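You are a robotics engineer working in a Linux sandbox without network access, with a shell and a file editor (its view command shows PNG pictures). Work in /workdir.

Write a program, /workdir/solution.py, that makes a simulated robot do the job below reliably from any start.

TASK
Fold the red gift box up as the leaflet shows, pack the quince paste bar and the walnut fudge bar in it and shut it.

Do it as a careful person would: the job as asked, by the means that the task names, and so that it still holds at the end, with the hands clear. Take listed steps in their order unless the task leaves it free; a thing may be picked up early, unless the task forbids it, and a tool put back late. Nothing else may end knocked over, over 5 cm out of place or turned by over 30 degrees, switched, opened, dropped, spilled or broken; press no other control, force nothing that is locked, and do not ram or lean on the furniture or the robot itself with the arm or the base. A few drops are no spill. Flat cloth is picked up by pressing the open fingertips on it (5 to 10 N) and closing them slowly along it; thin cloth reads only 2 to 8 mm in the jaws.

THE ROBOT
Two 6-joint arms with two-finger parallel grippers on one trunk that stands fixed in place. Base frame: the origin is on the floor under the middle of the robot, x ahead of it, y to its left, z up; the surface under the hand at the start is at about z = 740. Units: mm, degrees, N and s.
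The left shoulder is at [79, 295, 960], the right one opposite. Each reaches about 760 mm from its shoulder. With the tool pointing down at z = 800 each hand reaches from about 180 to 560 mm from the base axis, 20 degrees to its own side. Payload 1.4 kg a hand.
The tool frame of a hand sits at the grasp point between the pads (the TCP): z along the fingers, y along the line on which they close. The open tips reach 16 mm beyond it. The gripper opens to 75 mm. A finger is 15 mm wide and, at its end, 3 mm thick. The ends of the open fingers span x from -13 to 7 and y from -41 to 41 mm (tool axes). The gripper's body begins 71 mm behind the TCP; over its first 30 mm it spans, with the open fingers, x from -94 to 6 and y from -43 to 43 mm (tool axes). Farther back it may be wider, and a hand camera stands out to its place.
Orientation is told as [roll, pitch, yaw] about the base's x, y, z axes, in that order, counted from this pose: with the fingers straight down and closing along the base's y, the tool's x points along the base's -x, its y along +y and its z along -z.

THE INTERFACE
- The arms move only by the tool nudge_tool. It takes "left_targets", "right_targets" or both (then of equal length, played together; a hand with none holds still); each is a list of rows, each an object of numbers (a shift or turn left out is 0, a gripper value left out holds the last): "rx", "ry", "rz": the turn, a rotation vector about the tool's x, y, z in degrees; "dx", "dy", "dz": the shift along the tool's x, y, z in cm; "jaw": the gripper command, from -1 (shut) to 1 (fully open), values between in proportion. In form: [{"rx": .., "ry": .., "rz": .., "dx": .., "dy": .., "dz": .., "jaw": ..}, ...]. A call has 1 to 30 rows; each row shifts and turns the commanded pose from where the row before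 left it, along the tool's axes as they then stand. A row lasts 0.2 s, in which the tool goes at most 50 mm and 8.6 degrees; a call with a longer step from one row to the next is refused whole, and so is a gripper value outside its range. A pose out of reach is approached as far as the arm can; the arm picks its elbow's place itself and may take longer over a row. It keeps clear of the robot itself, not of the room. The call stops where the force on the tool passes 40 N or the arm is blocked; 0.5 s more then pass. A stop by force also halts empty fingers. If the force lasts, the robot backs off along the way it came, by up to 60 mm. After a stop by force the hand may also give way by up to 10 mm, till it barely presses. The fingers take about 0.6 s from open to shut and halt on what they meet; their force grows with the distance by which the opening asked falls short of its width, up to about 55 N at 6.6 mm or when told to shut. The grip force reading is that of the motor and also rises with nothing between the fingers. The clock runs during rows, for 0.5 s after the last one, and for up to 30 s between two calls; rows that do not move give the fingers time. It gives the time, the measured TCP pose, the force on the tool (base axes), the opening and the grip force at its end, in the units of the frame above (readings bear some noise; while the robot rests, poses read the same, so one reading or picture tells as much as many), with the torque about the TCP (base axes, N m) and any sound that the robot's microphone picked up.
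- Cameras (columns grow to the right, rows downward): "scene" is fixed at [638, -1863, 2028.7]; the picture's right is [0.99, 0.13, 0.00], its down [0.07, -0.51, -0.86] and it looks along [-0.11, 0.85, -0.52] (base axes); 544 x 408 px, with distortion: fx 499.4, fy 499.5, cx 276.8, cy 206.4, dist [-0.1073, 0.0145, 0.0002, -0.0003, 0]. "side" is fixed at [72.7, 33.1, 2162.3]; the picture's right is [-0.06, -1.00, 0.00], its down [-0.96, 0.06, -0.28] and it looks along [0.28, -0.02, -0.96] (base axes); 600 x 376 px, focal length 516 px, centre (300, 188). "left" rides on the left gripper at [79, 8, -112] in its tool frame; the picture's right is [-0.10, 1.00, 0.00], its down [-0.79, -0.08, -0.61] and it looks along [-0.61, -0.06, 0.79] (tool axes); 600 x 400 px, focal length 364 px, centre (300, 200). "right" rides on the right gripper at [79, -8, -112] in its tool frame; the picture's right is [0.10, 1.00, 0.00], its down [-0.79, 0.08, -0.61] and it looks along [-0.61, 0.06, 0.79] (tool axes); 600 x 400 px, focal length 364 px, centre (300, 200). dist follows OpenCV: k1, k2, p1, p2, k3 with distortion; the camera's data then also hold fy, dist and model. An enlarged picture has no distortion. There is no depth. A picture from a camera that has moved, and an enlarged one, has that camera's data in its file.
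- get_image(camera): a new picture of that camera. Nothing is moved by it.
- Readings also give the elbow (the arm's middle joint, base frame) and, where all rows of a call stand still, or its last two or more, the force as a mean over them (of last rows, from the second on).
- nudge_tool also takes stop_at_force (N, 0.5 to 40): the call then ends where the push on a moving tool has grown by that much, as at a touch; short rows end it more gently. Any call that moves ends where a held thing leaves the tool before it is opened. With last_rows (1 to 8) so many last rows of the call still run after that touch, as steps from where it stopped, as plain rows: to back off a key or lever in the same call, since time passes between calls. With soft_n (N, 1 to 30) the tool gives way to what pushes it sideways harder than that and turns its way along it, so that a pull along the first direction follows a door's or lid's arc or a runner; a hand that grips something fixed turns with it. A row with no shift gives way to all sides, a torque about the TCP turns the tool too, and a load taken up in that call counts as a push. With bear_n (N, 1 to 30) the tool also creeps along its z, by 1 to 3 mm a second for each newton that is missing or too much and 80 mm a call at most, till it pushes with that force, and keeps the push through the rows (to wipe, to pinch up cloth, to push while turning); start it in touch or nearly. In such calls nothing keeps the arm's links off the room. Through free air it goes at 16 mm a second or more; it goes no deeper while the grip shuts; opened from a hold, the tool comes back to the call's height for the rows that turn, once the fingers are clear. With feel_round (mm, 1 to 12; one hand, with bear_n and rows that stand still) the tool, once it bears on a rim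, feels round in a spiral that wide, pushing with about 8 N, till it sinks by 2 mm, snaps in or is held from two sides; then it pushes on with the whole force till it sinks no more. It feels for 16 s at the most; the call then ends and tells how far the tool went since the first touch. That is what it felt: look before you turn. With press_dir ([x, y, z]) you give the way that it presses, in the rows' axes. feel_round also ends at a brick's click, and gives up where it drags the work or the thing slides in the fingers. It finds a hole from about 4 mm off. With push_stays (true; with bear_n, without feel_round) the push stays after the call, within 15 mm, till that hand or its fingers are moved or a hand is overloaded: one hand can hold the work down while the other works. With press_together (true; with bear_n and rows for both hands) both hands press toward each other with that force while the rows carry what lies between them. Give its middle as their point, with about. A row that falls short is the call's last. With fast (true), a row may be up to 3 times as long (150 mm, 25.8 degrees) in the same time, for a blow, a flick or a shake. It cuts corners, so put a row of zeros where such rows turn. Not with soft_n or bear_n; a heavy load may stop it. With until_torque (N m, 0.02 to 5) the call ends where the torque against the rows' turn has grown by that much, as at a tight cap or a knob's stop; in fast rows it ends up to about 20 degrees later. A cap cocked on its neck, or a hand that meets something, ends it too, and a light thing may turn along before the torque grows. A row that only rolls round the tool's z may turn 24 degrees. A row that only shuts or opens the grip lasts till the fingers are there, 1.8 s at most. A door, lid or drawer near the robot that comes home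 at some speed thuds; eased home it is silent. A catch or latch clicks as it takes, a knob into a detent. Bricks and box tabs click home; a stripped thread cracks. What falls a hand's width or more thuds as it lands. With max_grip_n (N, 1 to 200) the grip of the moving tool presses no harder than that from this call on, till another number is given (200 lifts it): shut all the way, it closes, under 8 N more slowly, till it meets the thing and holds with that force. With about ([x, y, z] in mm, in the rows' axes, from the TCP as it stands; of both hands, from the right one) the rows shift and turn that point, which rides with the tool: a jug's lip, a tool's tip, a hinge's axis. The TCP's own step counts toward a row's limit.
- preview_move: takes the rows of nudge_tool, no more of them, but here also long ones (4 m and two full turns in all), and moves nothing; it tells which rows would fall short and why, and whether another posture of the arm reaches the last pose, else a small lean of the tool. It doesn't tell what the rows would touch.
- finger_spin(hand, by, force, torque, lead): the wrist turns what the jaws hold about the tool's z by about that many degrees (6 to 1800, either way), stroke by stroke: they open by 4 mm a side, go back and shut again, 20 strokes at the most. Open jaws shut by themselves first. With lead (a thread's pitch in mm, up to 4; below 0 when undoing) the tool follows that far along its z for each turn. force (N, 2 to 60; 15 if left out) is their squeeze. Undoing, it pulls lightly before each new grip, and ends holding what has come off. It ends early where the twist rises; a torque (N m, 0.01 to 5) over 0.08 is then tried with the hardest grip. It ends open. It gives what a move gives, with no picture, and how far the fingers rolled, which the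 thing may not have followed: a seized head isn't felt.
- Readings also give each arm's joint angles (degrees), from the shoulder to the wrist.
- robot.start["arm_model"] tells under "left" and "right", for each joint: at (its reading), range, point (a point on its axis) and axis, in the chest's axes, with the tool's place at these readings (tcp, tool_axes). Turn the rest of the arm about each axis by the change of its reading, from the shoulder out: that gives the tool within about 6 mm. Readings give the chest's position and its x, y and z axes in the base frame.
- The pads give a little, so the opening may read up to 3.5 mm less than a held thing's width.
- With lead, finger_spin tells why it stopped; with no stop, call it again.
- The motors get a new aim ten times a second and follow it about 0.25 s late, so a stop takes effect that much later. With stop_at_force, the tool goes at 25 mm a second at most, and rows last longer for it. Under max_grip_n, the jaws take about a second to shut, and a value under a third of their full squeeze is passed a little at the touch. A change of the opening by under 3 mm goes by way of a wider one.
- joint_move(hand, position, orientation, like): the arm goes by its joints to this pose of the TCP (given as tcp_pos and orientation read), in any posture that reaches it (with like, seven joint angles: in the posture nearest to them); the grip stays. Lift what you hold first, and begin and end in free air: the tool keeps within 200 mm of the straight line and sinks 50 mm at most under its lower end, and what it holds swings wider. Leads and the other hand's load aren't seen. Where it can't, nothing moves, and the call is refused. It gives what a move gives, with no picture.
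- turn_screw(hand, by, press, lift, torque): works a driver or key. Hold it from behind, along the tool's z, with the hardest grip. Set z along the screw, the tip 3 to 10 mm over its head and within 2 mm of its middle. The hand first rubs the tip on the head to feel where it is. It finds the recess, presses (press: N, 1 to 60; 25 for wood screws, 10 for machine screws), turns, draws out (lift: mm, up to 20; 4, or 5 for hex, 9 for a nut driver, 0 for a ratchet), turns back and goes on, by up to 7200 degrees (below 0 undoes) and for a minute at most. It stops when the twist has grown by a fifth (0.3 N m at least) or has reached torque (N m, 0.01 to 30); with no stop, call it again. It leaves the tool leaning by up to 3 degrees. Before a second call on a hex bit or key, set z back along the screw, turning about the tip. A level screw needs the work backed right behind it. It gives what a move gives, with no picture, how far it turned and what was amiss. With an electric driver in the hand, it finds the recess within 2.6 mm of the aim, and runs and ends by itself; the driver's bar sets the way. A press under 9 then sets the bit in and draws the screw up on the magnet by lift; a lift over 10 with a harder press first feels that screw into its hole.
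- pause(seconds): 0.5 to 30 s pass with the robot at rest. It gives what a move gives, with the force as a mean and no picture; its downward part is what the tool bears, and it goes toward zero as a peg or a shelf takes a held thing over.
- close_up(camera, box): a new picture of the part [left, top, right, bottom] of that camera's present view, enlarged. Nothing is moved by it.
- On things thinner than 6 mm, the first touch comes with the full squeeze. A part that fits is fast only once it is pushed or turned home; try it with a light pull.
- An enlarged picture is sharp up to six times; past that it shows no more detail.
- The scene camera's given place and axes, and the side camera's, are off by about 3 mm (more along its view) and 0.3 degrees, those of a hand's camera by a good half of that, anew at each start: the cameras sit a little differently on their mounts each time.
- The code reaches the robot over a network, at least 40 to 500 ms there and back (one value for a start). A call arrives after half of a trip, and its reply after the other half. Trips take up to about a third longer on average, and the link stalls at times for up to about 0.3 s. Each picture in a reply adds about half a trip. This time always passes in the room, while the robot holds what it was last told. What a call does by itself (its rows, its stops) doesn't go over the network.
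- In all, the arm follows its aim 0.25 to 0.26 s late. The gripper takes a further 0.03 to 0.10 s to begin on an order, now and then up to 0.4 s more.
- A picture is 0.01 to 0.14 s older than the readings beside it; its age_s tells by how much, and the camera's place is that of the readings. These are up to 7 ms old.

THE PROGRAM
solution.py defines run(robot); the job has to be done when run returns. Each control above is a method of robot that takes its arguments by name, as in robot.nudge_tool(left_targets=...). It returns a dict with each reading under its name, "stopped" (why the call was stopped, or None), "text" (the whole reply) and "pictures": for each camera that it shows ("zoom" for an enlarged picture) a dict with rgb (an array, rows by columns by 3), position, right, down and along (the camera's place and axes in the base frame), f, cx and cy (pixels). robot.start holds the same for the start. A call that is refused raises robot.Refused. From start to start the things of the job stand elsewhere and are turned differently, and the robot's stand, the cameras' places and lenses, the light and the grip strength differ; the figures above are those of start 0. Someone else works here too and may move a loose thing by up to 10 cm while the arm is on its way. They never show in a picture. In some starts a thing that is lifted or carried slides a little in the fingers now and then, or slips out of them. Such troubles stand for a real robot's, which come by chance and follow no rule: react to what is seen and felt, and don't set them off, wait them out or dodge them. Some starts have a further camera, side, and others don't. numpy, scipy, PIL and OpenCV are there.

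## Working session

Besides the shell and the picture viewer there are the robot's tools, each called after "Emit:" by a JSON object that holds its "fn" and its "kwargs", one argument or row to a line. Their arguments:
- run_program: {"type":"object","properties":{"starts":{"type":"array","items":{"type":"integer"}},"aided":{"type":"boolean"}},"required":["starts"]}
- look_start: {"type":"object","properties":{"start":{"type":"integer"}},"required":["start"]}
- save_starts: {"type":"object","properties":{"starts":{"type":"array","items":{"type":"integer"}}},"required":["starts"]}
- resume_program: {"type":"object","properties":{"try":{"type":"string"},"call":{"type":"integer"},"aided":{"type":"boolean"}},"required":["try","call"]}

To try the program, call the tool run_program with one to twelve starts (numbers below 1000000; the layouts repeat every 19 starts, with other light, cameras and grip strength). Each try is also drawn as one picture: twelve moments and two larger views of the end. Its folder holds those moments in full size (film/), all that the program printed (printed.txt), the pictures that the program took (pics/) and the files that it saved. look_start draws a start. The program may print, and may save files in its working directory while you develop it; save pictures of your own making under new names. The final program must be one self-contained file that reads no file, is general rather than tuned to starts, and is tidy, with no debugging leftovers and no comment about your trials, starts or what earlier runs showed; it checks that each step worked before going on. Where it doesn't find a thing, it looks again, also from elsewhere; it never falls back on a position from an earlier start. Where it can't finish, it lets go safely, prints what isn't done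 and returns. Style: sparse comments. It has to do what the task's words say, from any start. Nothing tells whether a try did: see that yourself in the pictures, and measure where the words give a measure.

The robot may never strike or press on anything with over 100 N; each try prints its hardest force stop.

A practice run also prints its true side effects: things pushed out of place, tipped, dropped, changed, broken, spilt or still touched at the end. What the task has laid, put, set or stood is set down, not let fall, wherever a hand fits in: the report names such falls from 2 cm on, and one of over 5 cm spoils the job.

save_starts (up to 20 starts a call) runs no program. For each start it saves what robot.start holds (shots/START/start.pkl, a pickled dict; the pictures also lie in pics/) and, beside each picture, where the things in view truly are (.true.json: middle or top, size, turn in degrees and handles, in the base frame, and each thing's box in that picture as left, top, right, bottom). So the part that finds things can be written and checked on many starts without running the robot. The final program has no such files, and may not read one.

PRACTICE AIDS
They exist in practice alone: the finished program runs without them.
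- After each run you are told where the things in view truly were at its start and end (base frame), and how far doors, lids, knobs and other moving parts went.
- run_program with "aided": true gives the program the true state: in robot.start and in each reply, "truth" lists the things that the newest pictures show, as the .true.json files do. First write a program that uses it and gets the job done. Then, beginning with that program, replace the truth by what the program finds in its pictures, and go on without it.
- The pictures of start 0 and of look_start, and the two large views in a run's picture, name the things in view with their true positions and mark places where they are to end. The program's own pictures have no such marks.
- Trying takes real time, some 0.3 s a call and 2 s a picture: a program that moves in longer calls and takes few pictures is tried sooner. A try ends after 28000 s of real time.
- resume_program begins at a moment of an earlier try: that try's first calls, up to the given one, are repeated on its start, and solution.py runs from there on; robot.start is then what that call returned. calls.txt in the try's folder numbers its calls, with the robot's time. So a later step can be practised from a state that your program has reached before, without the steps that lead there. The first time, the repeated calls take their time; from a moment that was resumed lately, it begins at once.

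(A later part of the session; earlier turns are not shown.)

Emit:
{"fn": "run_program", "kwargs": {
  "starts": [81,89,91,94,79,80,86,88,92,93,83,90],
  "aided": true
}}

```text
start 81: the program ran to its end; ended at 811 s after 344 calls; force stops 1, the hardest at 40 N; side effects: none; picture: runs/101_start81/film.png
truly, at the start (base frame, mm): red gift box middle [426.0, 27.0, 741.0], turned -126.0 degrees; quince paste bar middle [376.0, 271.0, 749.0], turned 133.0 degrees; red gift box inside top [429.0, 24.0, 743.0], turned -126.0 degrees; walnut fudge bar middle [431.0, -426.0, 749.0], turned 148.0 degrees; red gift box front wall middle [356.0, 77.0, 741.0], turned to 0.0 degrees (shut 90.0, open 0.0); red gift box right front ear middle [293.0, -11.0, 741.0], turned to -0.0 degrees (shut 90.0, open 0.0); red gift box left front ear middle [421.0, 165.0, 741.0], turned to -0.0 degrees (shut 90.0, open 0.0); red gift box right inner wall middle [313.0, -129.0, 741.0], turned to 0.0 degrees (shut 90.0, open 0.0); red gift box right wall top middle [334.0, -100.0, 741.0], turned to 0.0 degrees (shut 90.0, open 0.0); red gift box right outer wall middle [355.0, -71.0, 741.0], turned to -0.0 degrees (shut 90.0, open 0.0); red gift box left outer wall middle [497.0, 125.0, 741.0], turned to -0.0 degrees (shut 90.0, open 0.0); red gift box right back ear middle [431.0, -111.0, 741.0], turned to 0.0 degrees (shut 90.0, open 0.0); red gift box left wall top middle [518.0, 154.0, 741.0], turned to 0.0 degrees (shut 90.0, open 0.0); red gift box back wall middle [496.0, -24.0, 741.0], turned to -0.0 degrees (shut 90.0, open 0.0); red gift box left inner wall middle [539.0, 182.0, 741.0], turned to 0.0 degrees (shut 90.0, open 0.0); red gift box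 left back ear middle [559.0, 65.0, 741.0], turned to 0.0 degrees (shut 90.0, open 0.0)
truly, at the end (base frame, mm): red gift box middle [415.0, -6.0, 741.0], turned -90.0 degrees; quince paste bar middle [426.0, 1.0, 752.0], turned 91.0 degrees; red gift box inside top [419.0, -6.0, 743.0], turned -90.0 degrees; walnut fudge bar middle [420.0, -4.0, 771.0], turned -92.0 degrees; red gift box right wall top middle [416.0, -91.0, 807.0], turned to 82.0 degrees (shut 90.0, open 0.0); red gift box left wall top middle [415.0, 79.0, 807.0], turned to 81.1 degrees (shut 90.0, open 0.0); red gift box right outer wall middle [416.0, -95.0, 774.0], turned to 89.6 degrees (shut 90.0, open 0.0); red gift box right front ear middle [383.0, -91.0, 775.0], turned to 89.5 degrees (shut 90.0, open 0.0); red gift box right inner wall middle [416.0, -87.0, 775.0], turned to 97.3 degrees (shut 90.0, open 0.0); red gift box right lid wing middle [417.0, -83.0, 780.0], turned to 90.5 degrees (shut 90.0, open 0.0); red gift box left outer wall middle [414.0, 82.0, 774.0], turned to 89.6 degrees (shut 90.0, open 0.0); red gift box left front ear middle [382.0, 79.0, 775.0], turned to 89.5 degrees (shut 90.0, open 0.0); red gift box right back ear middle [445.0, -91.0, 772.0], turned to 89.5 degrees (shut 90.0, open 0.0); red gift box left inner wall middle [415.0, 75.0, 776.0], turned to 98.2 degrees (shut 90.0, open 0.0); red gift box left lid wing middle [416.0, 71.0, 780.0], turned to 89.6 degrees (shut 90.0, open 0.0); red gift box left back ear middle [444.0, 79.0, 772.0], turned to 89.5 degrees (shut 90.0, open 0.0)
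truly, parts that move: red gift box front wall turns from 90 (shut) to 0 (open) degrees: 0 at the start, 0 to 147.1 on the way, 84.8 at the end; red gift box right front ear turns from 90 (shut) to 0 (open) degrees: -0 at the start, -27.9 to 156 on the way, 89.5 at the end; red gift box left front ear turns from 90 (shut) to 0 (open) degrees: -0 at the start, -27.9 to 160.8 on the way, 89.5 at the end; red gift box right inner wall turns from 90 (shut) to 0 (open) degrees: 0 at the start, 0 to 110.7 on the way, 97.3 at the end; red gift box right wall top turns from 90 (shut) to 0 (open) degrees: 0 at the start, 0 to 97.7 on the way, 82 at the end; red gift box right outer wall turns from 90 (shut) to 0 (open) degrees: -0 at the start, -0 to 90.4 on the way, 89.6 at the end; red gift box left outer wall turns from 90 (shut) to 0 (open) degrees: -0 at the start, -0 to 90.4 on the way, 89.6 at the end; red gift box right back ear turns from 90 (shut) to 0 (open) degrees: 0 at the start, -29 to 154.5 on the way, 89.5 at the end
Starting over: stopped in row 3 (left hand): the force on the tool passed its limit at 40 
The box is folded, packed and shut.

start 89: the program ran to its end; ended at 802 s after 358 calls; force stops 0; side effects: none; picture: runs/101_start89/film.png
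truly, at the start (base frame, mm): red gift box middle [404.0, 202.0, 741.0], turned -60.0 degrees; quince paste bar middle [453.0, 518.0, 749.0], turned 40.0 degrees; red gift box inside top [408.0, 204.0, 743.0], turned -60.0 degrees; walnut fudge bar middle [361.0, -182.0, 749.0], turned 0.0 degrees; red gift box right front ear middle [385.0, 65.0, 741.0], turned to -0.0 degrees (shut 90.0, open 0.0); red gift box left wall top middle [326.0, 338.0, 741.0], turned to 0.0 degrees (shut 90.0, open 0.0); red gift box left inner wall middle [309.0, 369.0, 741.0], turned to 0.0 degrees (shut 90.0, open 0.0); red gift box left outer wall middle [344.0, 307.0, 741.0], turned to -0.0 degrees (shut 90.0, open 0.0); red gift box front wall middle [330.0, 159.0, 741.0], turned to 0.0 degrees (shut 90.0, open 0.0); red gift box left front ear middle [277.0, 254.0, 741.0], turned to -0.0 degrees (shut 90.0, open 0.0); red gift box left back ear middle [424.0, 339.0, 741.0], turned to 0.0 degrees (shut 90.0, open 0.0); red gift box right outer wall middle [465.0, 97.0, 741.0], turned to -0.0 degrees (shut 90.0, open 0.0); red gift box right wall top middle [483.0, 66.0, 741.0], turned to 0.0 degrees (shut 90.0, open 0.0); red gift box right inner wall middle [500.0, 35.0, 741.0], turned to 0.0 degrees (shut 90.0, open 0.0); red gift box back wall middle [480.0, 245.0, 741.0], turned to -0.0 degrees (shut 90.0, open 0.0); red gift box left lid wing middle [503.0, 375.0, 741.0], turned to 0.0 degrees (shut 90.0, open 0.0)
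truly, at the end (base frame, mm): red gift box middle [444.0, 2.0, 741.0], turned -90.0 degrees; quince paste bar middle [450.0, 4.0, 752.0], turned -88.0 degrees; walnut fudge bar middle [450.0, 1.0, 771.0], turned 90.0 degrees; red gift box right wall top middle [444.0, -84.0, 807.0], turned to 80.0 degrees (shut 90.0, open 0.0); red gift box left wall top middle [443.0, 87.0, 806.0], turned to 91.3 degrees (shut 90.0, open 0.0); red gift box right outer wall middle [444.0, -87.0, 774.0], turned to 89.7 degrees (shut 90.0, open 0.0); red gift box right front ear middle [411.0, -84.0, 774.0], turned to 89.5 degrees (shut 90.0, open 0.0); red gift box right inner wall middle [444.0, -80.0, 776.0], turned to 99.3 degrees (shut 90.0, open 0.0); red gift box right lid wing middle [445.0, -75.0, 780.0], turned to 90.5 degrees (shut 90.0, open 0.0); red gift box left outer wall middle [443.0, 90.0, 774.0], turned to 89.6 degrees (shut 90.0, open 0.0); red gift box left front ear middle [411.0, 87.0, 774.0], turned to 89.5 degrees (shut 90.0, open 0.0); red gift box right back ear middle [473.0, -83.0, 772.0], turned to 89.5 degrees (shut 90.0, open 0.0); red gift box left inner wall middle [443.0, 83.0, 774.0], turned to 88.1 degrees (shut 90.0, open 0.0); red gift box left lid wing middle [445.0, 79.0, 780.0], turned to 90.1 degrees (shut 90.0, open 0.0); red gift box left back ear middle [473.0, 87.0, 772.0], turned to 89.5 degrees (shut 90.0, open 0.0); red gift box lid middle [444.0, 2.0, 804.0], turned to 91.4 degrees (shut 90.0, open 0.0)
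truly, parts that move: red gift box right front ear turns from 90 (shut) to 0 (open) degrees: -0 at the start, -26.7 to 156.3 on the way, 89.5 at the end; red gift box left wall top turns from 90 (shut) to 0 (open) degrees: 0 at the start, 0 to 95.3 on the way, 91.3 at the end; red gift box left inner wall turns from 90 (shut) to 0 (open) degrees: 0 at the start, 0 to 111.5 on the way, 88.1 at the end; red gift box left outer wall turns from 90 (shut) to 0 (open) degrees: -0 at the start, -0 to 90.4 on the way, 89.6 at the end; red gift box front wall turns from 90 (shut) to 0 (open) degrees: 0 at the start, 0 to 146.2 on the way, 85.6 at the end; red gift box left front ear turns from 90 (shut) to 0 (open) degrees: -0 at the start, -26.7 to 156.9 on the way, 89.5 at the end; red gift box left back ear turns from 90 (shut) to 0 (open) degrees: 0 at the start, -25.6 to 146.1 on the way, 89.5 at the end; red gift box right outer wall turns from 90 (shut) to 0 (open) degrees: -0 at the start, -0 to 90 on the way, 89.7 at the end
The box is folded, packed and shut.

start 91: the program ran to its end; ended at 801 s after 361 calls; force stops 0; side effects: none; picture: runs/101_start91/film.png
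truly, at the start (base frame, mm): red gift box middle [425.0, 115.0, 741.0], turned -116.0 degrees; quince paste bar middle [482.0, 429.0, 749.0], turned 139.0 degrees; red gift box inside top [429.0, 113.0, 743.0], turned -116.0 degrees; walnut fudge bar middle [601.0, -161.0, 749.0], turned 143.0 degrees; red gift box right inner wall middle [341.0, -58.0, 741.0], turned to 0.0 degrees (shut 90.0, open 0.0); red gift box left front ear middle [397.0, 250.0, 741.0], turned to -0.0 degrees (shut 90.0, open 0.0); red gift box right wall top middle [356.0, -26.0, 741.0], turned to 0.0 degrees (shut 90.0, open 0.0); red gift box left inner wall middle [510.0, 287.0, 741.0], turned to 0.0 degrees (shut 90.0, open 0.0)
truly, at the end (base frame, mm): red gift box middle [426.0, -10.0, 741.0], turned -89.0 degrees; quince paste bar middle [434.0, -7.0, 752.0], turned 93.0 degrees; red gift box inside top [430.0, -10.0, 743.0], turned -89.0 degrees; walnut fudge bar middle [427.0, -11.0, 771.0], turned -89.0 degrees; red gift box right wall top middle [428.0, -95.0, 806.0], turned to 93.3 degrees (shut 90.0, open 0.0); red gift box left wall top middle [424.0, 75.0, 807.0], turned to 84.2 degrees (shut 90.0, open 0.0); red gift box right front ear middle [396.0, -96.0, 774.0], turned to 89.4 degrees (shut 90.0, open 0.0); red gift box right outer wall middle [429.0, -99.0, 774.0], turned to 89.6 degrees (shut 90.0, open 0.0); red gift box left outer wall middle [424.0, 78.0, 774.0], turned to 89.6 degrees (shut 90.0, open 0.0); red gift box left front ear middle [391.0, 74.0, 774.0], turned to 89.4 degrees (shut 90.0, open 0.0); red gift box right inner wall middle [428.0, -92.0, 774.0], turned to 86.1 degrees (shut 90.0, open 0.0); red gift box right lid wing middle [430.0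, -87.0, 780.0], turned to 90.1 degrees (shut 90.0, open 0.0); red gift box left inner wall middle [424.0, 71.0, 775.0], turned to 95.1 degrees (shut 90.0, open 0.0); red gift box left lid wing middle [426.0, 67.0, 780.0], turned to 89.4 degrees (shut 90.0, open 0.0); red gift box right back ear middle [458.0, -95.0, 772.0], turned to 89.5 degrees (shut 90.0, open 0.0); red gift box left back ear middle [454.0, 76.0, 772.0], turned to 89.5 degrees (shut 90.0, open 0.0)
truly, parts that move: red gift box right inner wall turns from 90 (shut) to 0 (open) degrees: 0 at the start, -0.1 to 110.9 on the way, 86.1 at the end; red gift box left front ear turns from 90 (shut) to 0 (open) degrees: -0 at the start, -35.9 to 157.2 on the way, 89.4 at the end; red gift box right wall top turns from 90 (shut) to 0 (open) degrees: 0 at the start, -0.1 to 98 on the way, 93.3 at the end; red gift box left inner wall turns from 90 (shut) to 0 (open) degrees: 0 at the start, 0 to 111.1 on the way, 95.1 at the end; red gift box front wall turns from 90 (shut) to 0 (open) degrees: 0 at the start, 0 to 148.9 on the way, 85.3 at the end; red gift box left outer wall turns from 90 (shut) to 0 (open) degrees: -0 at the start, -0 to 90 on the way, 89.6 at the end; red gift box left wall top turns from 90 (shut) to 0 (open) degrees: 0 at the start, 0 to 98.1 on the way, 84.2 at the end; red gift box right front ear turns from 90 (shut) to 0 (open) degrees: -0 at the start, -35.9 to 152.5 on the way, 89.4 at the end
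Starting over: the quince paste bar has slipped from the fingers
The box is folded, packed and shut.

start 94: the program ran to its end; ended at 884 s after 355 calls; force stops 0; side effects: none; picture: runs/101_start94/film.png
truly, at the start (base frame, mm): red gift box middle [345.0, 61.0, 741.0], turned -65.0 degrees; quince paste bar middle [288.0, 321.0, 749.0], turned -3.0 degrees; red gift box inside top [349.0, 62.0, 743.0], turned -65.0 degrees; walnut fudge bar middle [330.0, -336.0, 749.0], turned 119.0 degrees; red gift box right front ear middle [314.0, -74.0, 741.0], turned to -0.0 degrees (shut 90.0, open 0.0); red gift box right outer wall middle [396.0, -49.0, 741.0], turned to -0.0 degrees (shut 90.0, open 0.0); red gift box right wall top middle [412.0, -82.0, 741.0], turned to 0.0 degrees (shut 90.0, open 0.0); red gift box right inner wall middle [426.0, -114.0, 741.0], turned to 0.0 degrees (shut 90.0, open 0.0); red gift box front wall middle [267.0, 24.0, 741.0], turned to 0.0 degrees (shut 90.0, open 0.0); red gift box left outer wall middle [294.0, 170.0, 741.0], turned to -0.0 degrees (shut 90.0, open 0.0); red gift box left wall top middle [279.0, 203.0, 741.0], turned to 0.0 degrees (shut 90.0, open 0.0); red gift box right back ear middle [468.0, -2.0, 741.0], turned to 0.0 degrees (shut 90.0, open 0.0); red gift box left back ear middle [377.0, 195.0, 741.0], turned to 0.0 degrees (shut 90.0, open 0.0); red gift box left inner wall middle [264.0, 235.0, 741.0], turned to 0.0 degrees (shut 90.0, open 0.0); red gift box left front ear middle [222.0, 123.0, 741.0], turned to -0.0 degrees (shut 90.0, open 0.0); red gift box back wall middle [424.0, 97.0, 741.0], turned to -0.0 degrees (shut 90.0, open 0.0)
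truly, at the end (base frame, mm): red gift box middle [431.0, -11.0, 741.0], turned -89.0 degrees; quince paste bar middle [438.0, -9.0, 752.0], turned -87.0 degrees; walnut fudge bar middle [439.0, -12.0, 771.0], turned -91.0 degrees; red gift box left wall top middle [430.0, 75.0, 807.0], turned to 80.4 degrees (shut 90.0, open 0.0); red gift box right wall top middle [432.0, -96.0, 807.0], turned to 80.3 degrees (shut 90.0, open 0.0); red gift box right front ear middle [399.0, -96.0, 774.0], turned to 89.5 degrees (shut 90.0, open 0.0); red gift box right outer wall middle [432.0, -99.0, 774.0], turned to 89.6 degrees (shut 90.0, open 0.0); red gift box left outer wall middle [430.0, 78.0, 774.0], turned to 89.6 degrees (shut 90.0, open 0.0); red gift box left front ear middle [397.0, 74.0, 774.0], turned to 89.5 degrees (shut 90.0, open 0.0); red gift box right inner wall middle [432.0, -92.0, 776.0], turned to 98.9 degrees (shut 90.0, open 0.0); red gift box left inner wall middle [430.0, 71.0, 776.0], turned to 98.9 degrees (shut 90.0, open 0.0); red gift box right lid wing middle [433.0, -88.0, 781.0], turned to 89.9 degrees (shut 90.0, open 0.0); red gift box left lid wing middle [431.0, 66.0, 781.0], turned to 90.7 degrees (shut 90.0, open 0.0); red gift box left back ear middle [459.0, 75.0, 772.0], turned to 89.5 degrees (shut 90.0, open 0.0); red gift box right back ear middle [461.0, -95.0, 772.0], turned to 89.5 degrees (shut 90.0, open 0.0); red gift box lid middle [431.0, -11.0, 805.0], turned to 90.6 degrees (shut 90.0, open 0.0)
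truly, parts that move: red gift box right front ear turns from 90 (shut) to 0 (open) degrees: -0 at the start, -35.6 to 150.4 on the way, 89.5 at the end; red gift box right outer wall turns from 90 (shut) to 0 (open) degrees: -0 at the start, -0 to 90 on the way, 89.6 at the end; red gift box right wall top turns from 90 (shut) to 0 (open) degrees: 0 at the start, 0 to 97.6 on the way, 80.3 at the end; red gift box right inner wall turns from 90 (shut) to 0 (open) degrees: 0 at the start, 0 to 111.4 on the way, 98.9 at the end; red gift box front wall turns from 90 (shut) to 0 (open) degrees: 0 at the start, 0 to 148.9 on the way, 85.2 at the end; red gift box left outer wall turns from 90 (shut) to 0 (open) degrees: -0 at the start, -0 to 90 on the way, 89.6 at the end; red gift box left wall top turns from 90 (shut) to 0 (open) degrees: 0 at the start, 0 to 98.1 on the way, 80.4 at the end; red gift box right back ear turns from 90 (shut) to 0 (open) degrees: 0 at the start, -28.4 to 150 on the way, 89.5 at the end
The box is folded, packed and shut.

start 79: the program ran to its end; ended at 765 s after 348 calls; force stops 1, the hardest at 40 N; side effects: none; picture: runs/101_start79/film.png
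truly, at the start (base frame, mm): red gift box middle [427.0, -131.0, 741.0], turned -100.0 degrees; quince paste bar middle [458.0, 297.0, 749.0], turned 46.0 degrees; red gift box inside top [431.0, -131.0, 743.0], turned -100.0 degrees; walnut fudge bar middle [523.0, -435.0, 749.0], turned -40.0 degrees; red gift box right inner wall middle [393.0, -320.0, 741.0], turned to 0.0 degrees (shut 90.0, open 0.0); red gift box right wall top middle [399.0, -285.0, 741.0], turned to 0.0 degrees (shut 90.0, open 0.0); red gift box right front ear middle [324.0, -223.0, 741.0], turned to -0.0 degrees (shut 90.0, open 0.0); red gift box right outer wall middle [405.0, -250.0, 741.0], turned to -0.0 degrees (shut 90.0, open 0.0); red gift box left inner wall middle [461.0, 58.0, 741.0], turned to 0.0 degrees (shut 90.0, open 0.0)
truly, at the end (base frame, mm): red gift box middle [413.0, -13.0, 741.0], turned -91.0 degrees; quince paste bar middle [417.0, -11.0, 752.0], turned -91.0 degrees; red gift box inside top [417.0, -13.0, 743.0], turned -91.0 degrees; walnut fudge bar middle [410.0, -13.0, 771.0], turned 88.0 degrees; red gift box left wall top middle [414.0, 73.0, 807.0], turned to 81.8 degrees (shut 90.0, open 0.0); red gift box right wall top middle [411.0, -98.0, 806.0], turned to 93.4 degrees (shut 90.0, open 0.0); red gift box left outer wall middle [414.0, 76.0, 774.0], turned to 89.6 degrees (shut 90.0, open 0.0); red gift box right outer wall middle [411.0, -101.0, 774.0], turned to 89.6 degrees (shut 90.0, open 0.0); red gift box left front ear middle [381.0, 73.0, 774.0], turned to 89.5 degrees (shut 90.0, open 0.0); red gift box right front ear middle [378.0, -97.0, 774.0], turned to 89.4 degrees (shut 90.0, open 0.0); red gift box left inner wall middle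 [414.0, 69.0, 776.0], turned to 97.5 degrees (shut 90.0, open 0.0); red gift box left lid wing middle [415.0, 65.0, 780.0], turned to 89.4 degrees (shut 90.0, open 0.0); red gift box right lid wing middle [412.0, -90.0, 780.0], turned to 89.1 degrees (shut 90.0, open 0.0); red gift box right inner wall middle [411.0, -94.0, 774.0], turned to 85.9 degrees (shut 90.0, open 0.0); red gift box left back ear middle [444.0, 72.0, 772.0], turned to 89.5 degrees (shut 90.0, open 0.0); red gift box right back ear middle [441.0, -98.0, 772.0], turned to 89.5 degrees (shut 90.0, open 0.0)
truly, parts that move: red gift box right inner wall turns from 90 (shut) to 0 (open) degrees: 0 at the start, -0.2 to 111.8 on the way, 85.9 at the end; red gift box right wall top turns from 90 (shut) to 0 (open) degrees: 0 at the start, -0.3 to 97.7 on the way, 93.4 at the end; red gift box right front ear turns from 90 (shut) to 0 (open) degrees: -0 at the start, -27.9 to 151.7 on the way, 89.4 at the end; red gift box right outer wall turns from 90 (shut) to 0 (open) degrees: -0 at the start, -1.1 to 90.5 on the way, 89.6 at the end; red gift box left inner wall turns from 90 (shut) to 0 (open) degrees: 0 at the start, 0 to 110.8 on the way, 97.5 at the end; red gift box right back ear turns from 90 (shut) to 0 (open) degrees: 0 at the start, -45.9 to 150.8 on the way, 89.5 at the end; red gift box front wall turns from 90 (shut) to 0 (open) degrees: 0 at the start, 0 to 146.8 on the way, 85.3 at the end; red gift box back wall turns from 90 (shut) to 0 (open) degrees: -0 at the start, -0.4 to 151.7 on the way, 91.2 at the end
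Starting over: stopped in row 6 (right hand): the force on the tool passed its limit at 40
The box is folded, packed and shut.

start 80: the program ran to its end; ended at 773 s after 322 calls; force stops 0; side effects: none; picture: runs/101_start80/film.png
truly, at the start (base frame, mm): red gift box middle [434.0, -36.0, 741.0], turned -34.0 degrees; quince paste bar middle [452.0, 294.0, 749.0], turned -84.0 degrees; red gift box inside top [436.0, -33.0, 743.0], turned -34.0 degrees; walnut fudge bar middle [475.0, -403.0, 749.0], turned -110.0 degrees; red gift box left wall top middle [304.0, 52.0, 741.0], turned to 0.0 degrees (shut 90.0, open 0.0); red gift box left outer wall middle [334.0, 32.0, 741.0], turned to -0.0 degrees (shut 90.0, open 0.0); red gift box left inner wall middle [275.0, 72.0, 741.0], turned to 0.0 degrees (shut 90.0, open 0.0); red gift box left back ear middle [392.0, 95.0, 741.0], turned to 0.0 degrees (shut 90.0, open 0.0); red gift box left front ear middle [296.0, -45.0, 741.0], turned to -0.0 degrees (shut 90.0, open 0.0); red gift box left lid wing middle [447.0, 162.0, 741.0], turned to 0.0 degrees (shut 90.0, open 0.0); red gift box back wall middle [483.0, 35.0, 741.0], turned to -0.0 degrees (shut 90.0, open 0.0); red gift box front wall middle [385.0, -108.0, 741.0], turned to 0.0 degrees (shut 90.0, open 0.0); red gift box lid middle [531.0, 105.0, 741.0], turned to -0.0 degrees (shut 90.0, open 0.0); red gift box right back ear middle [572.0, -28.0, 741.0], turned to 0.0 degrees (shut 90.0, open 0.0); red gift box tuck flap middle [577.0, 172.0, 741.0], turned to -0.0 degrees (shut 90.0, open 0.0); red gift box right outer wall middle [534.0, -105.0, 741.0], turned to -0.0 degrees (shut 90.0, open 0.0)
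truly, at the end (base frame, mm): red gift box middle [421.0, -2.0, 741.0], turned -90.0 degrees; quince paste bar middle [431.0, -1.0, 752.0], turned -90.0 degrees; red gift box inside top [425.0, -2.0, 743.0], turned -90.0 degrees; walnut fudge bar middle [424.0, -1.0, 771.0], turned 89.0 degrees; red gift box right wall top middle [420.0, -87.0, 807.0], turned to 85.8 degrees (shut 90.0, open 0.0); red gift box left wall top middle [421.0, 83.0, 807.0], turned to 81.0 degrees (shut 90.0, open 0.0); red gift box right outer wall middle [420.0, -91.0, 774.0], turned to 89.6 degrees (shut 90.0, open 0.0); red gift box right front ear middle [387.0, -87.0, 775.0], turned to 89.5 degrees (shut 90.0, open 0.0); red gift box left outer wall middle [421.0, 86.0, 774.0], turned to 89.6 degrees (shut 90.0, open 0.0); red gift box left front ear middle [388.0, 83.0, 775.0], turned to 89.5 degrees (shut 90.0, open 0.0); red gift box right inner wall middle [420.0, -84.0, 775.0], turned to 93.5 degrees (shut 90.0, open 0.0); red gift box right lid wing middle [422.0, -79.0, 780.0], turned to 90.1 degrees (shut 90.0, open 0.0); red gift box left inner wall middle [421.0, 79.0, 776.0], turned to 98.3 degrees (shut 90.0, open 0.0); red gift box right back ear middle [450.0, -88.0, 772.0], turned to 89.5 degrees (shut 90.0, open 0.0); red gift box left back ear middle [451.0, 83.0, 772.0], turned to 89.5 degrees (shut 90.0, open 0.0); red gift box lid middle [421.0, -2.0, 804.0], turned to 91.4 degrees (shut 90.0, open 0.0)
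truly, parts that move: red gift box left wall top turns from 90 (shut) to 0 (open) degrees: 0 at the start, 0 to 97.6 on the way, 81 at the end; red gift box left outer wall turns from 90 (shut) to 0 (open) degrees: -0 at the start, -0 to 89.9 on the way, 89.6 at the end; red gift box left inner wall turns from 90 (shut) to 0 (open) degrees: 0 at the start, 0 to 109.8 on the way, 98.3 at the end; red gift box left back ear turns from 90 (shut) to 0 (open) degrees: 0 at the start, -27.9 to 146.1 on the way, 89.5 at the end; red gift box left front ear turns from 90 (shut) to 0 (open) degrees: -0 at the start, -35.4 to 162.4 on the way, 89.5 at the end; red gift box left lid wing turns from 90 (shut) to 0 (open) degrees: 0 at the start, 0 to 153.5 on the way, 89.8 at the end; red gift box back wall turns from 90 (shut) to 0 (open) degrees: -0 at the start, -0.3 to 147 on the way, 91.2 at the end; red gift box front wall turns from 90 (shut) to 0 (open) degrees: 0 at the start, 0 to 148.8 on the way, 84.5 at the end
The box is folded, packed and shut.

start 86: the program ran to its end; ended at 758 s after 343 calls; force stops 0; side effects: none; picture: runs/101_start86/film.png
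truly, at the start (base frame, mm): red gift box middle [448.0, 83.0, 741.0], turned -67.0 degrees; quince paste bar middle [451.0, 516.0, 749.0], turned -7.0 degrees; red gift box inside top [452.0, 85.0, 743.0], turned -67.0 degrees; walnut fudge bar middle [390.0, -251.0, 749.0], turned -54.0 degrees; red gift box left inner wall middle [374.0, 260.0, 741.0], turned to 0.0 degrees (shut 90.0, open 0.0); red gift box left wall top middle [388.0, 228.0, 741.0], turned to 0.0 degrees (shut 90.0, open 0.0); red gift box left front ear middle [328.0, 151.0, 741.0], turned to -0.0 degrees (shut 90.0, open 0.0); red gift box left outer wall middle [402.0, 195.0, 741.0], turned to -0.0 degrees (shut 90.0, open 0.0); red gift box front wall middle [368.0, 50.0, 741.0], turned to 0.0 degrees (shut 90.0, open 0.0); red gift box right front ear middle [411.0, -50.0, 741.0], turned to -0.0 degrees (shut 90.0, open 0.0); red gift box left back ear middle [485.0, 216.0, 741.0], turned to 0.0 degrees (shut 90.0, open 0.0); red gift box right outer wall middle [494.0, -29.0, 741.0], turned to -0.0 degrees (shut 90.0, open 0.0); red gift box right wall top middle [508.0, -62.0, 741.0], turned to 0.0 degrees (shut 90.0, open 0.0); red gift box right inner wall middle [522.0, -94.0, 741.0], turned to 0.0 degrees (shut 90.0, open 0.0); red gift box back wall middle [528.0, 116.0, 741.0], turned to -0.0 degrees (shut 90.0, open 0.0); red gift box left lid wing middle [568.0, 242.0, 741.0], turned to 0.0 degrees (shut 90.0, open 0.0)
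truly, at the end (base frame, mm): red gift box middle [429.0, -5.0, 741.0], turned -88.0 degrees; quince paste bar middle [440.0, 0.0, 752.0], turned -87.0 degrees; walnut fudge bar middle [439.0, -8.0, 771.0], turned 91.0 degrees; red gift box left wall top middle [427.0, 80.0, 807.0], turned to 80.8 degrees (shut 90.0, open 0.0); red gift box right wall top middle [432.0, -90.0, 807.0], turned to 80.7 degrees (shut 90.0, open 0.0); red gift box left outer wall middle [427.0, 83.0, 774.0], turned to 89.6 degrees (shut 90.0, open 0.0); red gift box right outer wall middle [432.0, -94.0, 774.0], turned to 89.6 degrees (shut 90.0, open 0.0); red gift box right front ear middle [400.0, -91.0, 774.0], turned to 89.5 degrees (shut 90.0, open 0.0); red gift box left front ear middle [395.0, 79.0, 774.0], turned to 89.5 degrees (shut 90.0, open 0.0); red gift box left lid wing middle [428.0, 72.0, 783.0], turned to 89.6 degrees (shut 90.0, open 0.0); red gift box left inner wall middle [427.0, 76.0, 776.0], turned to 98.5 degrees (shut 90.0, open 0.0); red gift box right lid wing middle [432.0, -82.0, 782.0], turned to 89.5 degrees (shut 90.0, open 0.0); red gift box right inner wall middle [432.0, -86.0, 776.0], turned to 98.6 degrees (shut 90.0, open 0.0); red gift box left back ear middle [457.0, 81.0, 772.0], turned to 89.5 degrees (shut 90.0, open 0.0); red gift box right back ear middle [461.0, -89.0, 772.0], turned to 89.5 degrees (shut 90.0, open 0.0); red gift box lid middle [430.0, -5.0, 806.0], turned to 88.9 degrees (shut 90.0, open 0.0)
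truly, parts that move: red gift box left inner wall turns from 90 (shut) to 0 (open) degrees: 0 at the start, -0.1 to 110.2 on the way, 98.5 at the end; red gift box left wall top turns from 90 (shut) to 0 (open) degrees: 0 at the start, -0.2 to 99.4 on the way, 80.8 at the end; red gift box left front ear turns from 90 (shut) to 0 (open) degrees: -0 at the start, -29.5 to 156.2 on the way, 89.5 at the end; red gift box left outer wall turns from 90 (shut) to 0 (open) degrees: -0 at the start, -1.2 to 90.4 on the way, 89.6 at the end; red gift box front wall turns from 90 (shut) to 0 (open) degrees: 0 at the start, 0 to 147.5 on the way, 86.4 at the end; red gift box right front ear turns from 90 (shut) to 0 (open) degrees: -0 at the start, -29.5 to 151.2 on the way, 89.5 at the end; red gift box left back ear turns from 90 (shut) to 0 (open) degrees: 0 at the start, -34.8 to 153.1 on the way, 89.5 at the end; red gift box right outer wall turns from 90 (shut) to 0 (open) degrees: -0 at the start, -0.1 to 90.4 on the way, 89.6 at the end
The box is folded, packed and shut.

start 88: the program ran to its end; ended at 763 s after 353 calls; force stops 0; side effects: none; picture: runs/101_start88/film.png
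truly, at the start (base frame, mm): red gift box middle [442.0, 135.0, 741.0], turned -96.0 degrees; quince paste bar middle [611.0, 311.0, 749.0], turned 65.0 degrees; red gift box inside top [446.0, 135.0, 743.0], turned -96.0 degrees; walnut fudge bar middle [532.0, -299.0, 749.0], turned 38.0 degrees; red gift box left front ear middle [369.0, 253.0, 741.0], turned to -0.0 degrees (shut 90.0, open 0.0); red gift box left inner wall middle [463.0, 326.0, 741.0], turned to 0.0 degrees (shut 90.0, open 0.0); red gift box left wall top middle [459.0, 291.0, 741.0], turned to 0.0 degrees (shut 90.0, open 0.0); red gift box left outer wall middle [455.0, 255.0, 741.0], turned to -0.0 degrees (shut 90.0, open 0.0)
truly, at the end (base frame, mm): red gift box middle [436.0, 6.0, 741.0], turned -88.0 degrees; quince paste bar middle [441.0, 14.0, 752.0], turned -88.0 degrees; red gift box inside top [440.0, 7.0, 743.0], turned -88.0 degrees; walnut fudge bar middle [444.0, 8.0, 771.0], turned 92.0 degrees; red gift box left wall top middle [432.0, 92.0, 807.0], turned to 80.2 degrees (shut 90.0, open 0.0); red gift box right wall top middle [439.0, -79.0, 807.0], turned to 80.0 degrees (shut 90.0, open 0.0); red gift box left outer wall middle [432.0, 95.0, 774.0], turned to 89.6 degrees (shut 90.0, open 0.0); red gift box right outer wall middle [439.0, -82.0, 774.0], turned to 89.7 degrees (shut 90.0, open 0.0); red gift box left front ear middle [400.0, 90.0, 774.0], turned to 89.5 degrees (shut 90.0, open 0.0); red gift box right front ear middle [407.0, -80.0, 774.0], turned to 89.5 degrees (shut 90.0, open 0.0); red gift box left inner wall middle [432.0, 88.0, 776.0], turned to 99.1 degrees (shut 90.0, open 0.0); red gift box left lid wing middle [434.0, 84.0, 780.0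], turned to 89.1 degrees (shut 90.0, open 0.0); red gift box right inner wall middle [439.0, -75.0, 776.0], turned to 99.2 degrees (shut 90.0, open 0.0); red gift box right lid wing middle [440.0, -71.0, 780.0], turned to 89.1 degrees (shut 90.0, open 0.0); red gift box left back ear middle [461.0, 93.0, 772.0], turned to 89.5 degrees (shut 90.0, open 0.0); red gift box right back ear middle [469.0, -77.0, 772.0], turned to 89.5 degrees (shut 90.0, open 0.0)
truly, parts that move: red gift box left front ear turns from 90 (shut) to 0 (open) degrees: -0 at the start, -34.1 to 156.5 on the way, 89.5 at the end; red gift box left inner wall turns from 90 (shut) to 0 (open) degrees: 0 at the start, 0 to 110.7 on the way, 99.1 at the end; red gift box left wall top turns from 90 (shut) to 0 (open) degrees: 0 at the start, 0 to 98.3 on the way, 80.2 at the end; red gift box left outer wall turns from 90 (shut) to 0 (open) degrees: -0 at the start, -0 to 90.1 on the way, 89.6 at the end; red gift box front wall turns from 90 (shut) to 0 (open) degrees: 0 at the start, 0 to 148.6 on the way, 85.6 at the end; red gift box left back ear turns from 90 (shut) to 0 (open) degrees: 0 at the start, -27.9 to 157.5 on the way, 89.5 at the end; red gift box right inner wall turns from 90 (shut) to 0 (open) degrees: 0 at the start, -0.1 to 110.4 on the way, 99.2 at the end; red gift box right front ear turns from 90 (shut) to 0 (open) degrees: -0 at the start, -34.1 to 150.3 on the way, 89.5 at the end
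The box is folded, packed and shut.

start 92: the program ran to its end; ended at 887 s after 373 calls; force stops 1, the hardest at 40 N; side effects: none; picture: runs/101_start92/film.png
truly, at the start (base frame, mm): red gift box middle [363.0, -12.0, 741.0], turned -96.0 degrees; quince paste bar middle [473.0, 336.0, 749.0], turned -87.0 degrees; red gift box inside top [367.0, -12.0, 743.0], turned -96.0 degrees; walnut fudge bar middle [471.0, -267.0, 749.0], turned 3.0 degrees; red gift box left front ear middle [291.0, 106.0, 741.0], turned to -0.0 degrees (shut 90.0, open 0.0); red gift box left outer wall middle [376.0, 108.0, 741.0], turned to -0.0 degrees (shut 90.0, open 0.0); red gift box left wall top middle [380.0, 144.0, 741.0], turned to 0.0 degrees (shut 90.0, open 0.0); red gift box left inner wall middle [384.0, 179.0, 741.0], turned to 0.0 degrees (shut 90.0, open 0.0); red gift box front wall middle [277.0, -2.0, 741.0], turned to 0.0 degrees (shut 90.0, open 0.0); red gift box left back ear middle [460.0, 87.0, 741.0], turned to 0.0 degrees (shut 90.0, open 0.0); red gift box back wall middle [449.0, -22.0, 741.0], turned to -0.0 degrees (shut 90.0, open 0.0); red gift box right front ear middle [266.0, -111.0, 741.0], turned to -0.0 degrees (shut 90.0, open 0.0); red gift box left lid wing middle [545.0, 69.0, 741.0], turned to 0.0 degrees (shut 90.0, open 0.0); red gift box right outer wall middle [350.0, -132.0, 741.0], turned to -0.0 degrees (shut 90.0, open 0.0); red gift box lid middle [533.0, -31.0, 741.0], turned to -0.0 degrees (shut 90.0, open 0.0); red gift box right back ear middle [436.0, -130.0, 741.0], turned to 0.0 degrees (shut 90.0, open 0.0)
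truly, at the end (base frame, mm): red gift box middle [414.0, 0.0, 741.0], turned -90.0 degrees; quince paste bar middle [415.0, 6.0, 752.0], turned -89.0 degrees; red gift box inside top [418.0, 0.0, 743.0], turned -90.0 degrees; walnut fudge bar middle [414.0, 4.0, 771.0], turned 88.0 degrees; red gift box right wall top middle [414.0, -85.0, 807.0], turned to 83.3 degrees (shut 90.0, open 0.0); red gift box left wall top middle [414.0, 85.0, 807.0], turned to 81.0 degrees (shut 90.0, open 0.0); red gift box right outer wall middle [414.0, -89.0, 774.0], turned to 89.6 degrees (shut 90.0, open 0.0); red gift box right front ear middle [381.0, -85.0, 775.0], turned to 89.4 degrees (shut 90.0, open 0.0); red gift box left outer wall middle [414.0, 88.0, 774.0], turned to 89.6 degrees (shut 90.0, open 0.0); red gift box left front ear middle [381.0, 85.0, 775.0], turned to 89.5 degrees (shut 90.0, open 0.0); red gift box right inner wall middle [414.0, -81.0, 775.0], turned to 96.0 degrees (shut 90.0, open 0.0); red gift box right lid wing middle [415.0, -77.0, 780.0], turned to 91.1 degrees (shut 90.0, open 0.0); red gift box left inner wall middle [414.0, 81.0, 776.0], turned to 98.3 degrees (shut 90.0, open 0.0); red gift box left lid wing middle [415.0, 77.0, 780.0], turned to 89.1 degrees (shut 90.0, open 0.0); red gift box right back ear middle [443.0, -85.0, 772.0], turned to 89.5 degrees (shut 90.0, open 0.0); red gift box left back ear middle [443.0, 85.0, 772.0], turned to 89.5 degrees (shut 90.0, open 0.0)
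truly, parts that move: red gift box left front ear turns from 90 (shut) to 0 (open) degrees: -0 at the start, -27.5 to 161.5 on the way, 89.5 at the end; red gift box left outer wall turns from 90 (shut) to 0 (open) degrees: -0 at the start, -0 to 90 on the way, 89.6 at the end; red gift box left wall top turns from 90 (shut) to 0 (open) degrees: 0 at the start, -0.2 to 93.5 on the way, 81 at the end; red gift box left inner wall turns from 90 (shut) to 0 (open) degrees: 0 at the start, 0 to 110.6 on the way, 98.3 at the end; red gift box front wall turns from 90 (shut) to 0 (open) degrees: 0 at the start, 0 to 146.4 on the way, 84.9 at the end; red gift box left back ear turns from 90 (shut) to 0 (open) degrees: 0 at the start, -58.6 to 141.6 on the way, 89.5 at the end; red gift box back wall turns from 90 (shut) to 0 (open) degrees: -0 at the start, -0.3 to 155.3 on the way, 91.2 at the end; red gift box right front ear turns from 90 (shut) to 0 (open) degrees: -0 at the start, -27.5 to 156.6 on the way, 89.4 at the end
Starting over: stopped in row 8 (left hand): the force on the tool passed its limit at 40 
The box is folded, packed and shut.

start 93: the program ran to its end; ended at 785 s after 356 calls; force stops 0; side effects: none; picture: runs/101_start93/film.png
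truly, at the start (base frame, mm): red gift box middle [458.0, -45.0, 741.0], turned -49.0 degrees; quince paste bar middle [435.0, 341.0, 749.0], turned -130.0 degrees; red gift box inside top [461.0, -43.0, 743.0], turned -49.0 degrees; walnut fudge bar middle [392.0, -300.0, 749.0], turned -36.0 degrees; red gift box left inner wall middle [333.0, 101.0, 741.0], turned to 0.0 degrees (shut 90.0, open 0.0); red gift box left wall top middle [356.0, 74.0, 741.0], turned to 0.0 degrees (shut 90.0, open 0.0); red gift box left front ear middle [322.0, -18.0, 741.0], turned to -0.0 degrees (shut 90.0, open 0.0); red gift box left outer wall middle [379.0, 47.0, 741.0], turned to -0.0 degrees (shut 90.0, open 0.0); red gift box left back ear middle [452.0, 93.0, 741.0], turned to 0.0 degrees (shut 90.0, open 0.0); red gift box front wall middle [392.0, -101.0, 741.0], turned to 0.0 degrees (shut 90.0, open 0.0); red gift box left lid wing middle [522.0, 143.0, 741.0], turned to 0.0 degrees (shut 90.0, open 0.0); red gift box back wall middle [524.0, 11.0, 741.0], turned to -0.0 degrees (shut 90.0, open 0.0); red gift box right front ear middle [464.0, -183.0, 741.0], turned to -0.0 degrees (shut 90.0, open 0.0); red gift box lid middle [588.0, 66.0, 741.0], turned to -0.0 degrees (shut 90.0, open 0.0); red gift box right outer wall middle [536.0, -137.0, 741.0], turned to -0.0 degrees (shut 90.0, open 0.0)
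truly, at the end (base frame, mm): red gift box middle [436.0, 9.0, 741.0], turned -87.0 degrees; quince paste bar middle [437.0, 14.0, 752.0], turned 93.0 degrees; red gift box inside top [440.0, 9.0, 743.0], turned -87.0 degrees; walnut fudge bar middle [436.0, 8.0, 771.0], turned 93.0 degrees; red gift box right wall top middle [440.0, -76.0, 807.0], turned to 89.9 degrees (shut 90.0, open 0.0); red gift box left wall top middle [432.0, 94.0, 807.0], turned to 82.7 degrees (shut 90.0, open 0.0); red gift box right outer wall middle [440.0, -79.0, 774.0], turned to 89.6 degrees (shut 90.0, open 0.0); red gift box right front ear middle [407.0, -77.0, 775.0], turned to 89.4 degrees (shut 90.0, open 0.0); red gift box left outer wall middle [432.0, 98.0, 774.0], turned to 89.6 degrees (shut 90.0, open 0.0); red gift box left front ear middle [399.0, 93.0, 775.0], turned to 89.5 degrees (shut 90.0, open 0.0); red gift box right inner wall middle [440.0, -72.0, 775.0], turned to 89.4 degrees (shut 90.0, open 0.0); red gift box left inner wall middle [432.0, 90.0, 775.0], turned to 96.7 degrees (shut 90.0, open 0.0); red gift box right lid wing middle [441.0, -68.0, 780.0], turned to 90.1 degrees (shut 90.0, open 0.0); red gift box left lid wing middle [434.0, 86.0, 780.0], turned to 89.1 degrees (shut 90.0, open 0.0); red gift box left back ear middle [462.0, 95.0, 772.0], turned to 89.5 degrees (shut 90.0, open 0.0); red gift box right back ear middle [469.0, -75.0, 772.0], turned to 89.5 degrees (shut 90.0, open 0.0)
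truly, parts that move: red gift box left inner wall turns from 90 (shut) to 0 (open) degrees: 0 at the start, 0 to 112.1 on the way, 96.7 at the end; red gift box left wall top turns from 90 (shut) to 0 (open) degrees: 0 at the start, 0 to 94.6 on the way, 82.7 at the end; red gift box left front ear turns from 90 (shut) to 0 (open) degrees: -0 at the start, -24.1 to 155.5 on the way, 89.5 at the end; red gift box left outer wall turns from 90 (shut) to 0 (open) degrees: -0 at the start, -0 to 90.2 on the way, 89.6 at the end; red gift box left back ear turns from 90 (shut) to 0 (open) degrees: 0 at the start, -27.5 to 145.2 on the way, 89.5 at the end; red gift box front wall turns from 90 (shut) to 0 (open) degrees: 0 at the start, 0 to 145.2 on the way, 85.1 at the end; red gift box left lid wing turns from 90 (shut) to 0 (open) degrees: 0 at the start, 0 to 153.3 on the way, 89.1 at the end; red gift box back wall turns from 90 (shut) to 0 (open) degrees: -0 at the start, -0.3 to 146.4 on the way, 91.1 at the end
The box is folded, packed and shut.

start 83: the program ran to its end; ended at 1002 s after 405 calls; force stops 0; side effects: none; picture: runs/101_start83/film.png
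truly, at the start (base frame, mm): red gift box middle [501.0, 67.0, 741.0], turned 128.0 degrees; quince paste bar middle [561.0, 396.0, 749.0], turned -19.0 degrees; red gift box inside top [498.0, 65.0, 743.0], turned 128.0 degrees; walnut fudge bar middle [568.0, -261.0, 749.0], turned 50.0 degrees; red gift box right wall top middle [404.0, 191.0, 741.0], turned to 0.0 degrees (shut 90.0, open 0.0); red gift box right inner wall middle [383.0, 219.0, 741.0], turned to 0.0 degrees (shut 90.0, open 0.0); red gift box right outer wall middle [426.0, 163.0, 741.0], turned to -0.0 degrees (shut 90.0, open 0.0); red gift box right back ear middle [367.0, 101.0, 741.0], turned to 0.0 degrees (shut 90.0, open 0.0); red gift box right lid wing middle [304.0, 41.0, 741.0], turned to -0.0 degrees (shut 90.0, open 0.0); red gift box right front ear middle [501.0, 206.0, 741.0], turned to -0.0 degrees (shut 90.0, open 0.0); red gift box back wall middle [433.0, 14.0, 741.0], turned to -0.0 degrees (shut 90.0, open 0.0); red gift box lid middle [366.0, -38.0, 741.0], turned to -0.0 degrees (shut 90.0, open 0.0); red gift box front wall middle [569.0, 121.0, 741.0], turned to 0.0 degrees (shut 90.0, open 0.0); red gift box tuck flap middle [302.0, -88.0, 741.0], turned to -0.0 degrees (shut 90.0, open 0.0); red gift box left back ear middle [501.0, -71.0, 741.0], turned to 0.0 degrees (shut 90.0, open 0.0); red gift box left outer wall middle [576.0, -28.0, 741.0], turned to -0.0 degrees (shut 90.0, open 0.0)
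truly, at the end (base frame, mm): red gift box middle [453.0, 0.0, 741.0], turned -87.0 degrees; quince paste bar middle [456.0, 4.0, 752.0], turned -86.0 degrees; red gift box inside top [457.0, 0.0, 743.0], turned -87.0 degrees; walnut fudge bar middle [450.0, -4.0, 771.0], turned 92.0 degrees; red gift box left wall top middle [449.0, 85.0, 807.0], turned to 80.1 degrees (shut 90.0, open 0.0); red gift box right wall top middle [456.0, -86.0, 807.0], turned to 83.9 degrees (shut 90.0, open 0.0); red gift box left outer wall middle [449.0, 88.0, 774.0], turned to 89.7 degrees (shut 90.0, open 0.0); red gift box right outer wall middle [457.0, -89.0, 774.0], turned to 89.6 degrees (shut 90.0, open 0.0); red gift box right front ear middle [424.0, -87.0, 774.0], turned to 89.5 degrees (shut 90.0, open 0.0); red gift box left front ear middle [416.0, 83.0, 774.0], turned to 89.5 degrees (shut 90.0, open 0.0); red gift box left inner wall middle [449.0, 81.0, 776.0], turned to 99.2 degrees (shut 90.0, open 0.0); red gift box right inner wall middle [456.0, -82.0, 775.0], turned to 95.4 degrees (shut 90.0, open 0.0); red gift box left lid wing middle [451.0, 77.0, 780.0], turned to 89.1 degrees (shut 90.0, open 0.0); red gift box right lid wing middle [457.0, -78.0, 780.0], turned to 89.1 degrees (shut 90.0, open 0.0); red gift box left back ear middle [478.0, 86.0, 772.0], turned to 89.5 degrees (shut 90.0, open 0.0); red gift box right back ear middle [486.0, -84.0, 772.0], turned to 89.5 degrees (shut 90.0, open 0.0)
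truly, parts that move: red gift box right wall top turns from 90 (shut) to 0 (open) degrees: 0 at the start, -0.1 to 98.9 on the way, 83.9 at the end; red gift box right inner wall turns from 90 (shut) to 0 (open) degrees: 0 at the start, -0.2 to 111.6 on the way, 95.4 at the end; red gift box right outer wall turns from 90 (shut) to 0 (open) degrees: -0 at the start, -4.8 to 90.4 on the way, 89.6 at the end; red gift box right back ear turns from 90 (shut) to 0 (open) degrees: 0 at the start, -32.1 to 157.2 on the way, 89.5 at the end; red gift box right lid wing turns from 90 (shut) to 0 (open) degrees: -0 at the start, -0 to 154.5 on the way, 89.1 at the end; red gift box right front ear turns from 90 (shut) to 0 (open) degrees: -0 at the start, -25.8 to 147.7 on the way, 89.5 at the end; red gift box back wall turns from 90 (shut) to 0 (open) degrees: -0 at the start, -0.4 to 148.1 on the way, 91.2 at the end; red gift box lid turns from 90 (shut) to 0 (open) degrees: -0 at the start, -13.5 to 91.4 on the way, 91.4 at the end
Starting over: an edge of the blank could not be lifted
The box is folded, packed and shut.

start 90: the program ran to its end; ended at 774 s after 360 calls; force stops 0; side effects: none; picture: runs/101_start90/film.png
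truly, at the start (base frame, mm): red gift box middle [474.0, 206.0, 741.0], turned -67.0 degrees; quince paste bar middle [515.0, 434.0, 749.0], turned -116.0 degrees; red gift box inside top [477.0, 208.0, 743.0], turned -67.0 degrees; walnut fudge bar middle [407.0, -271.0, 749.0], turned 98.0 degrees; red gift box left inner wall middle [397.0, 383.0, 741.0], turned to 0.0 degrees (shut 90.0, open 0.0); red gift box left wall top middle [411.0, 350.0, 741.0], turned to 0.0 degrees (shut 90.0, open 0.0); red gift box left outer wall middle [425.0, 317.0, 741.0], turned to -0.0 degrees (shut 90.0, open 0.0); red gift box left front ear middle [352.0, 272.0, 741.0], turned to -0.0 degrees (shut 90.0, open 0.0); red gift box left back ear middle [508.0, 340.0, 741.0], turned to 0.0 degrees (shut 90.0, open 0.0)
truly, at the end (base frame, mm): red gift box middle [434.0, 15.0, 741.0], turned -91.0 degrees; quince paste bar middle [445.0, 21.0, 752.0], turned 91.0 degrees; red gift box inside top [438.0, 15.0, 743.0], turned -91.0 degrees; walnut fudge bar middle [437.0, 13.0, 771.0], turned -92.0 degrees; red gift box left wall top middle [435.0, 100.0, 807.0], turned to 80.5 degrees (shut 90.0, open 0.0); red gift box right wall top middle [432.0, -71.0, 807.0], turned to 83.6 degrees (shut 90.0, open 0.0); red gift box left front ear middle [402.0, 100.0, 775.0], turned to 89.5 degrees (shut 90.0, open 0.0); red gift box left outer wall middle [435.0, 103.0, 774.0], turned to 89.6 degrees (shut 90.0, open 0.0); red gift box right outer wall middle [432.0, -74.0, 774.0], turned to 89.6 degrees (shut 90.0, open 0.0); red gift box right front ear middle [399.0, -70.0, 775.0], turned to 89.4 degrees (shut 90.0, open 0.0); red gift box left inner wall middle [435.0,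 96.0, 776.0], turned to 98.8 degrees (shut 90.0, open 0.0); red gift box right inner wall middle [433.0, -67.0, 775.0], turned to 95.7 degrees (shut 90.0, open 0.0); red gift box left lid wing middle [436.0, 92.0, 780.0], turned to 89.1 degrees (shut 90.0, open 0.0); red gift box right lid wing middle [434.0, -63.0, 780.0], turned to 89.3 degrees (shut 90.0, open 0.0); red gift box right back ear middle [462.0, -71.0, 772.0], turned to 89.5 degrees (shut 90.0, open 0.0); red gift box left back ear middle [465.0, 99.0, 772.0], turned to 89.5 degrees (shut 90.0, open 0.0)
truly, parts that move: red gift box left inner wall turns from 90 (shut) to 0 (open) degrees: 0 at the start, -0.1 to 112.2 on the way, 98.8 at the end; red gift box left wall top turns from 90 (shut) to 0 (open) degrees: 0 at the start, -0.2 to 98.2 on the way, 80.5 at the end; red gift box left outer wall turns from 90 (shut) to 0 (open) degrees: -0 at the start, -0.4 to 90 on the way, 89.6 at the end; red gift box left front ear turns from 90 (shut) to 0 (open) degrees: -0 at the start, -27.6 to 160.2 on the way, 89.5 at the end; red gift box left back ear turns from 90 (shut) to 0 (open) degrees: 0 at the start, -33.1 to 152.4 on the way, 89.5 at the end; red gift box front wall turns from 90 (shut) to 0 (open) degrees: 0 at the start, 0 to 146.5 on the way, 84.6 at the end; red gift box back wall turns from 90 (shut) to 0 (open) degrees: -0 at the start, -0.3 to 148.3 on the way, 91.2 at the end; red gift box right front ear turns from 90 (shut) to 0 (open) degrees: -0 at the start, -27.6 to 151 on the way, 89.4 at the end
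The box is folded, packed and shut.
```

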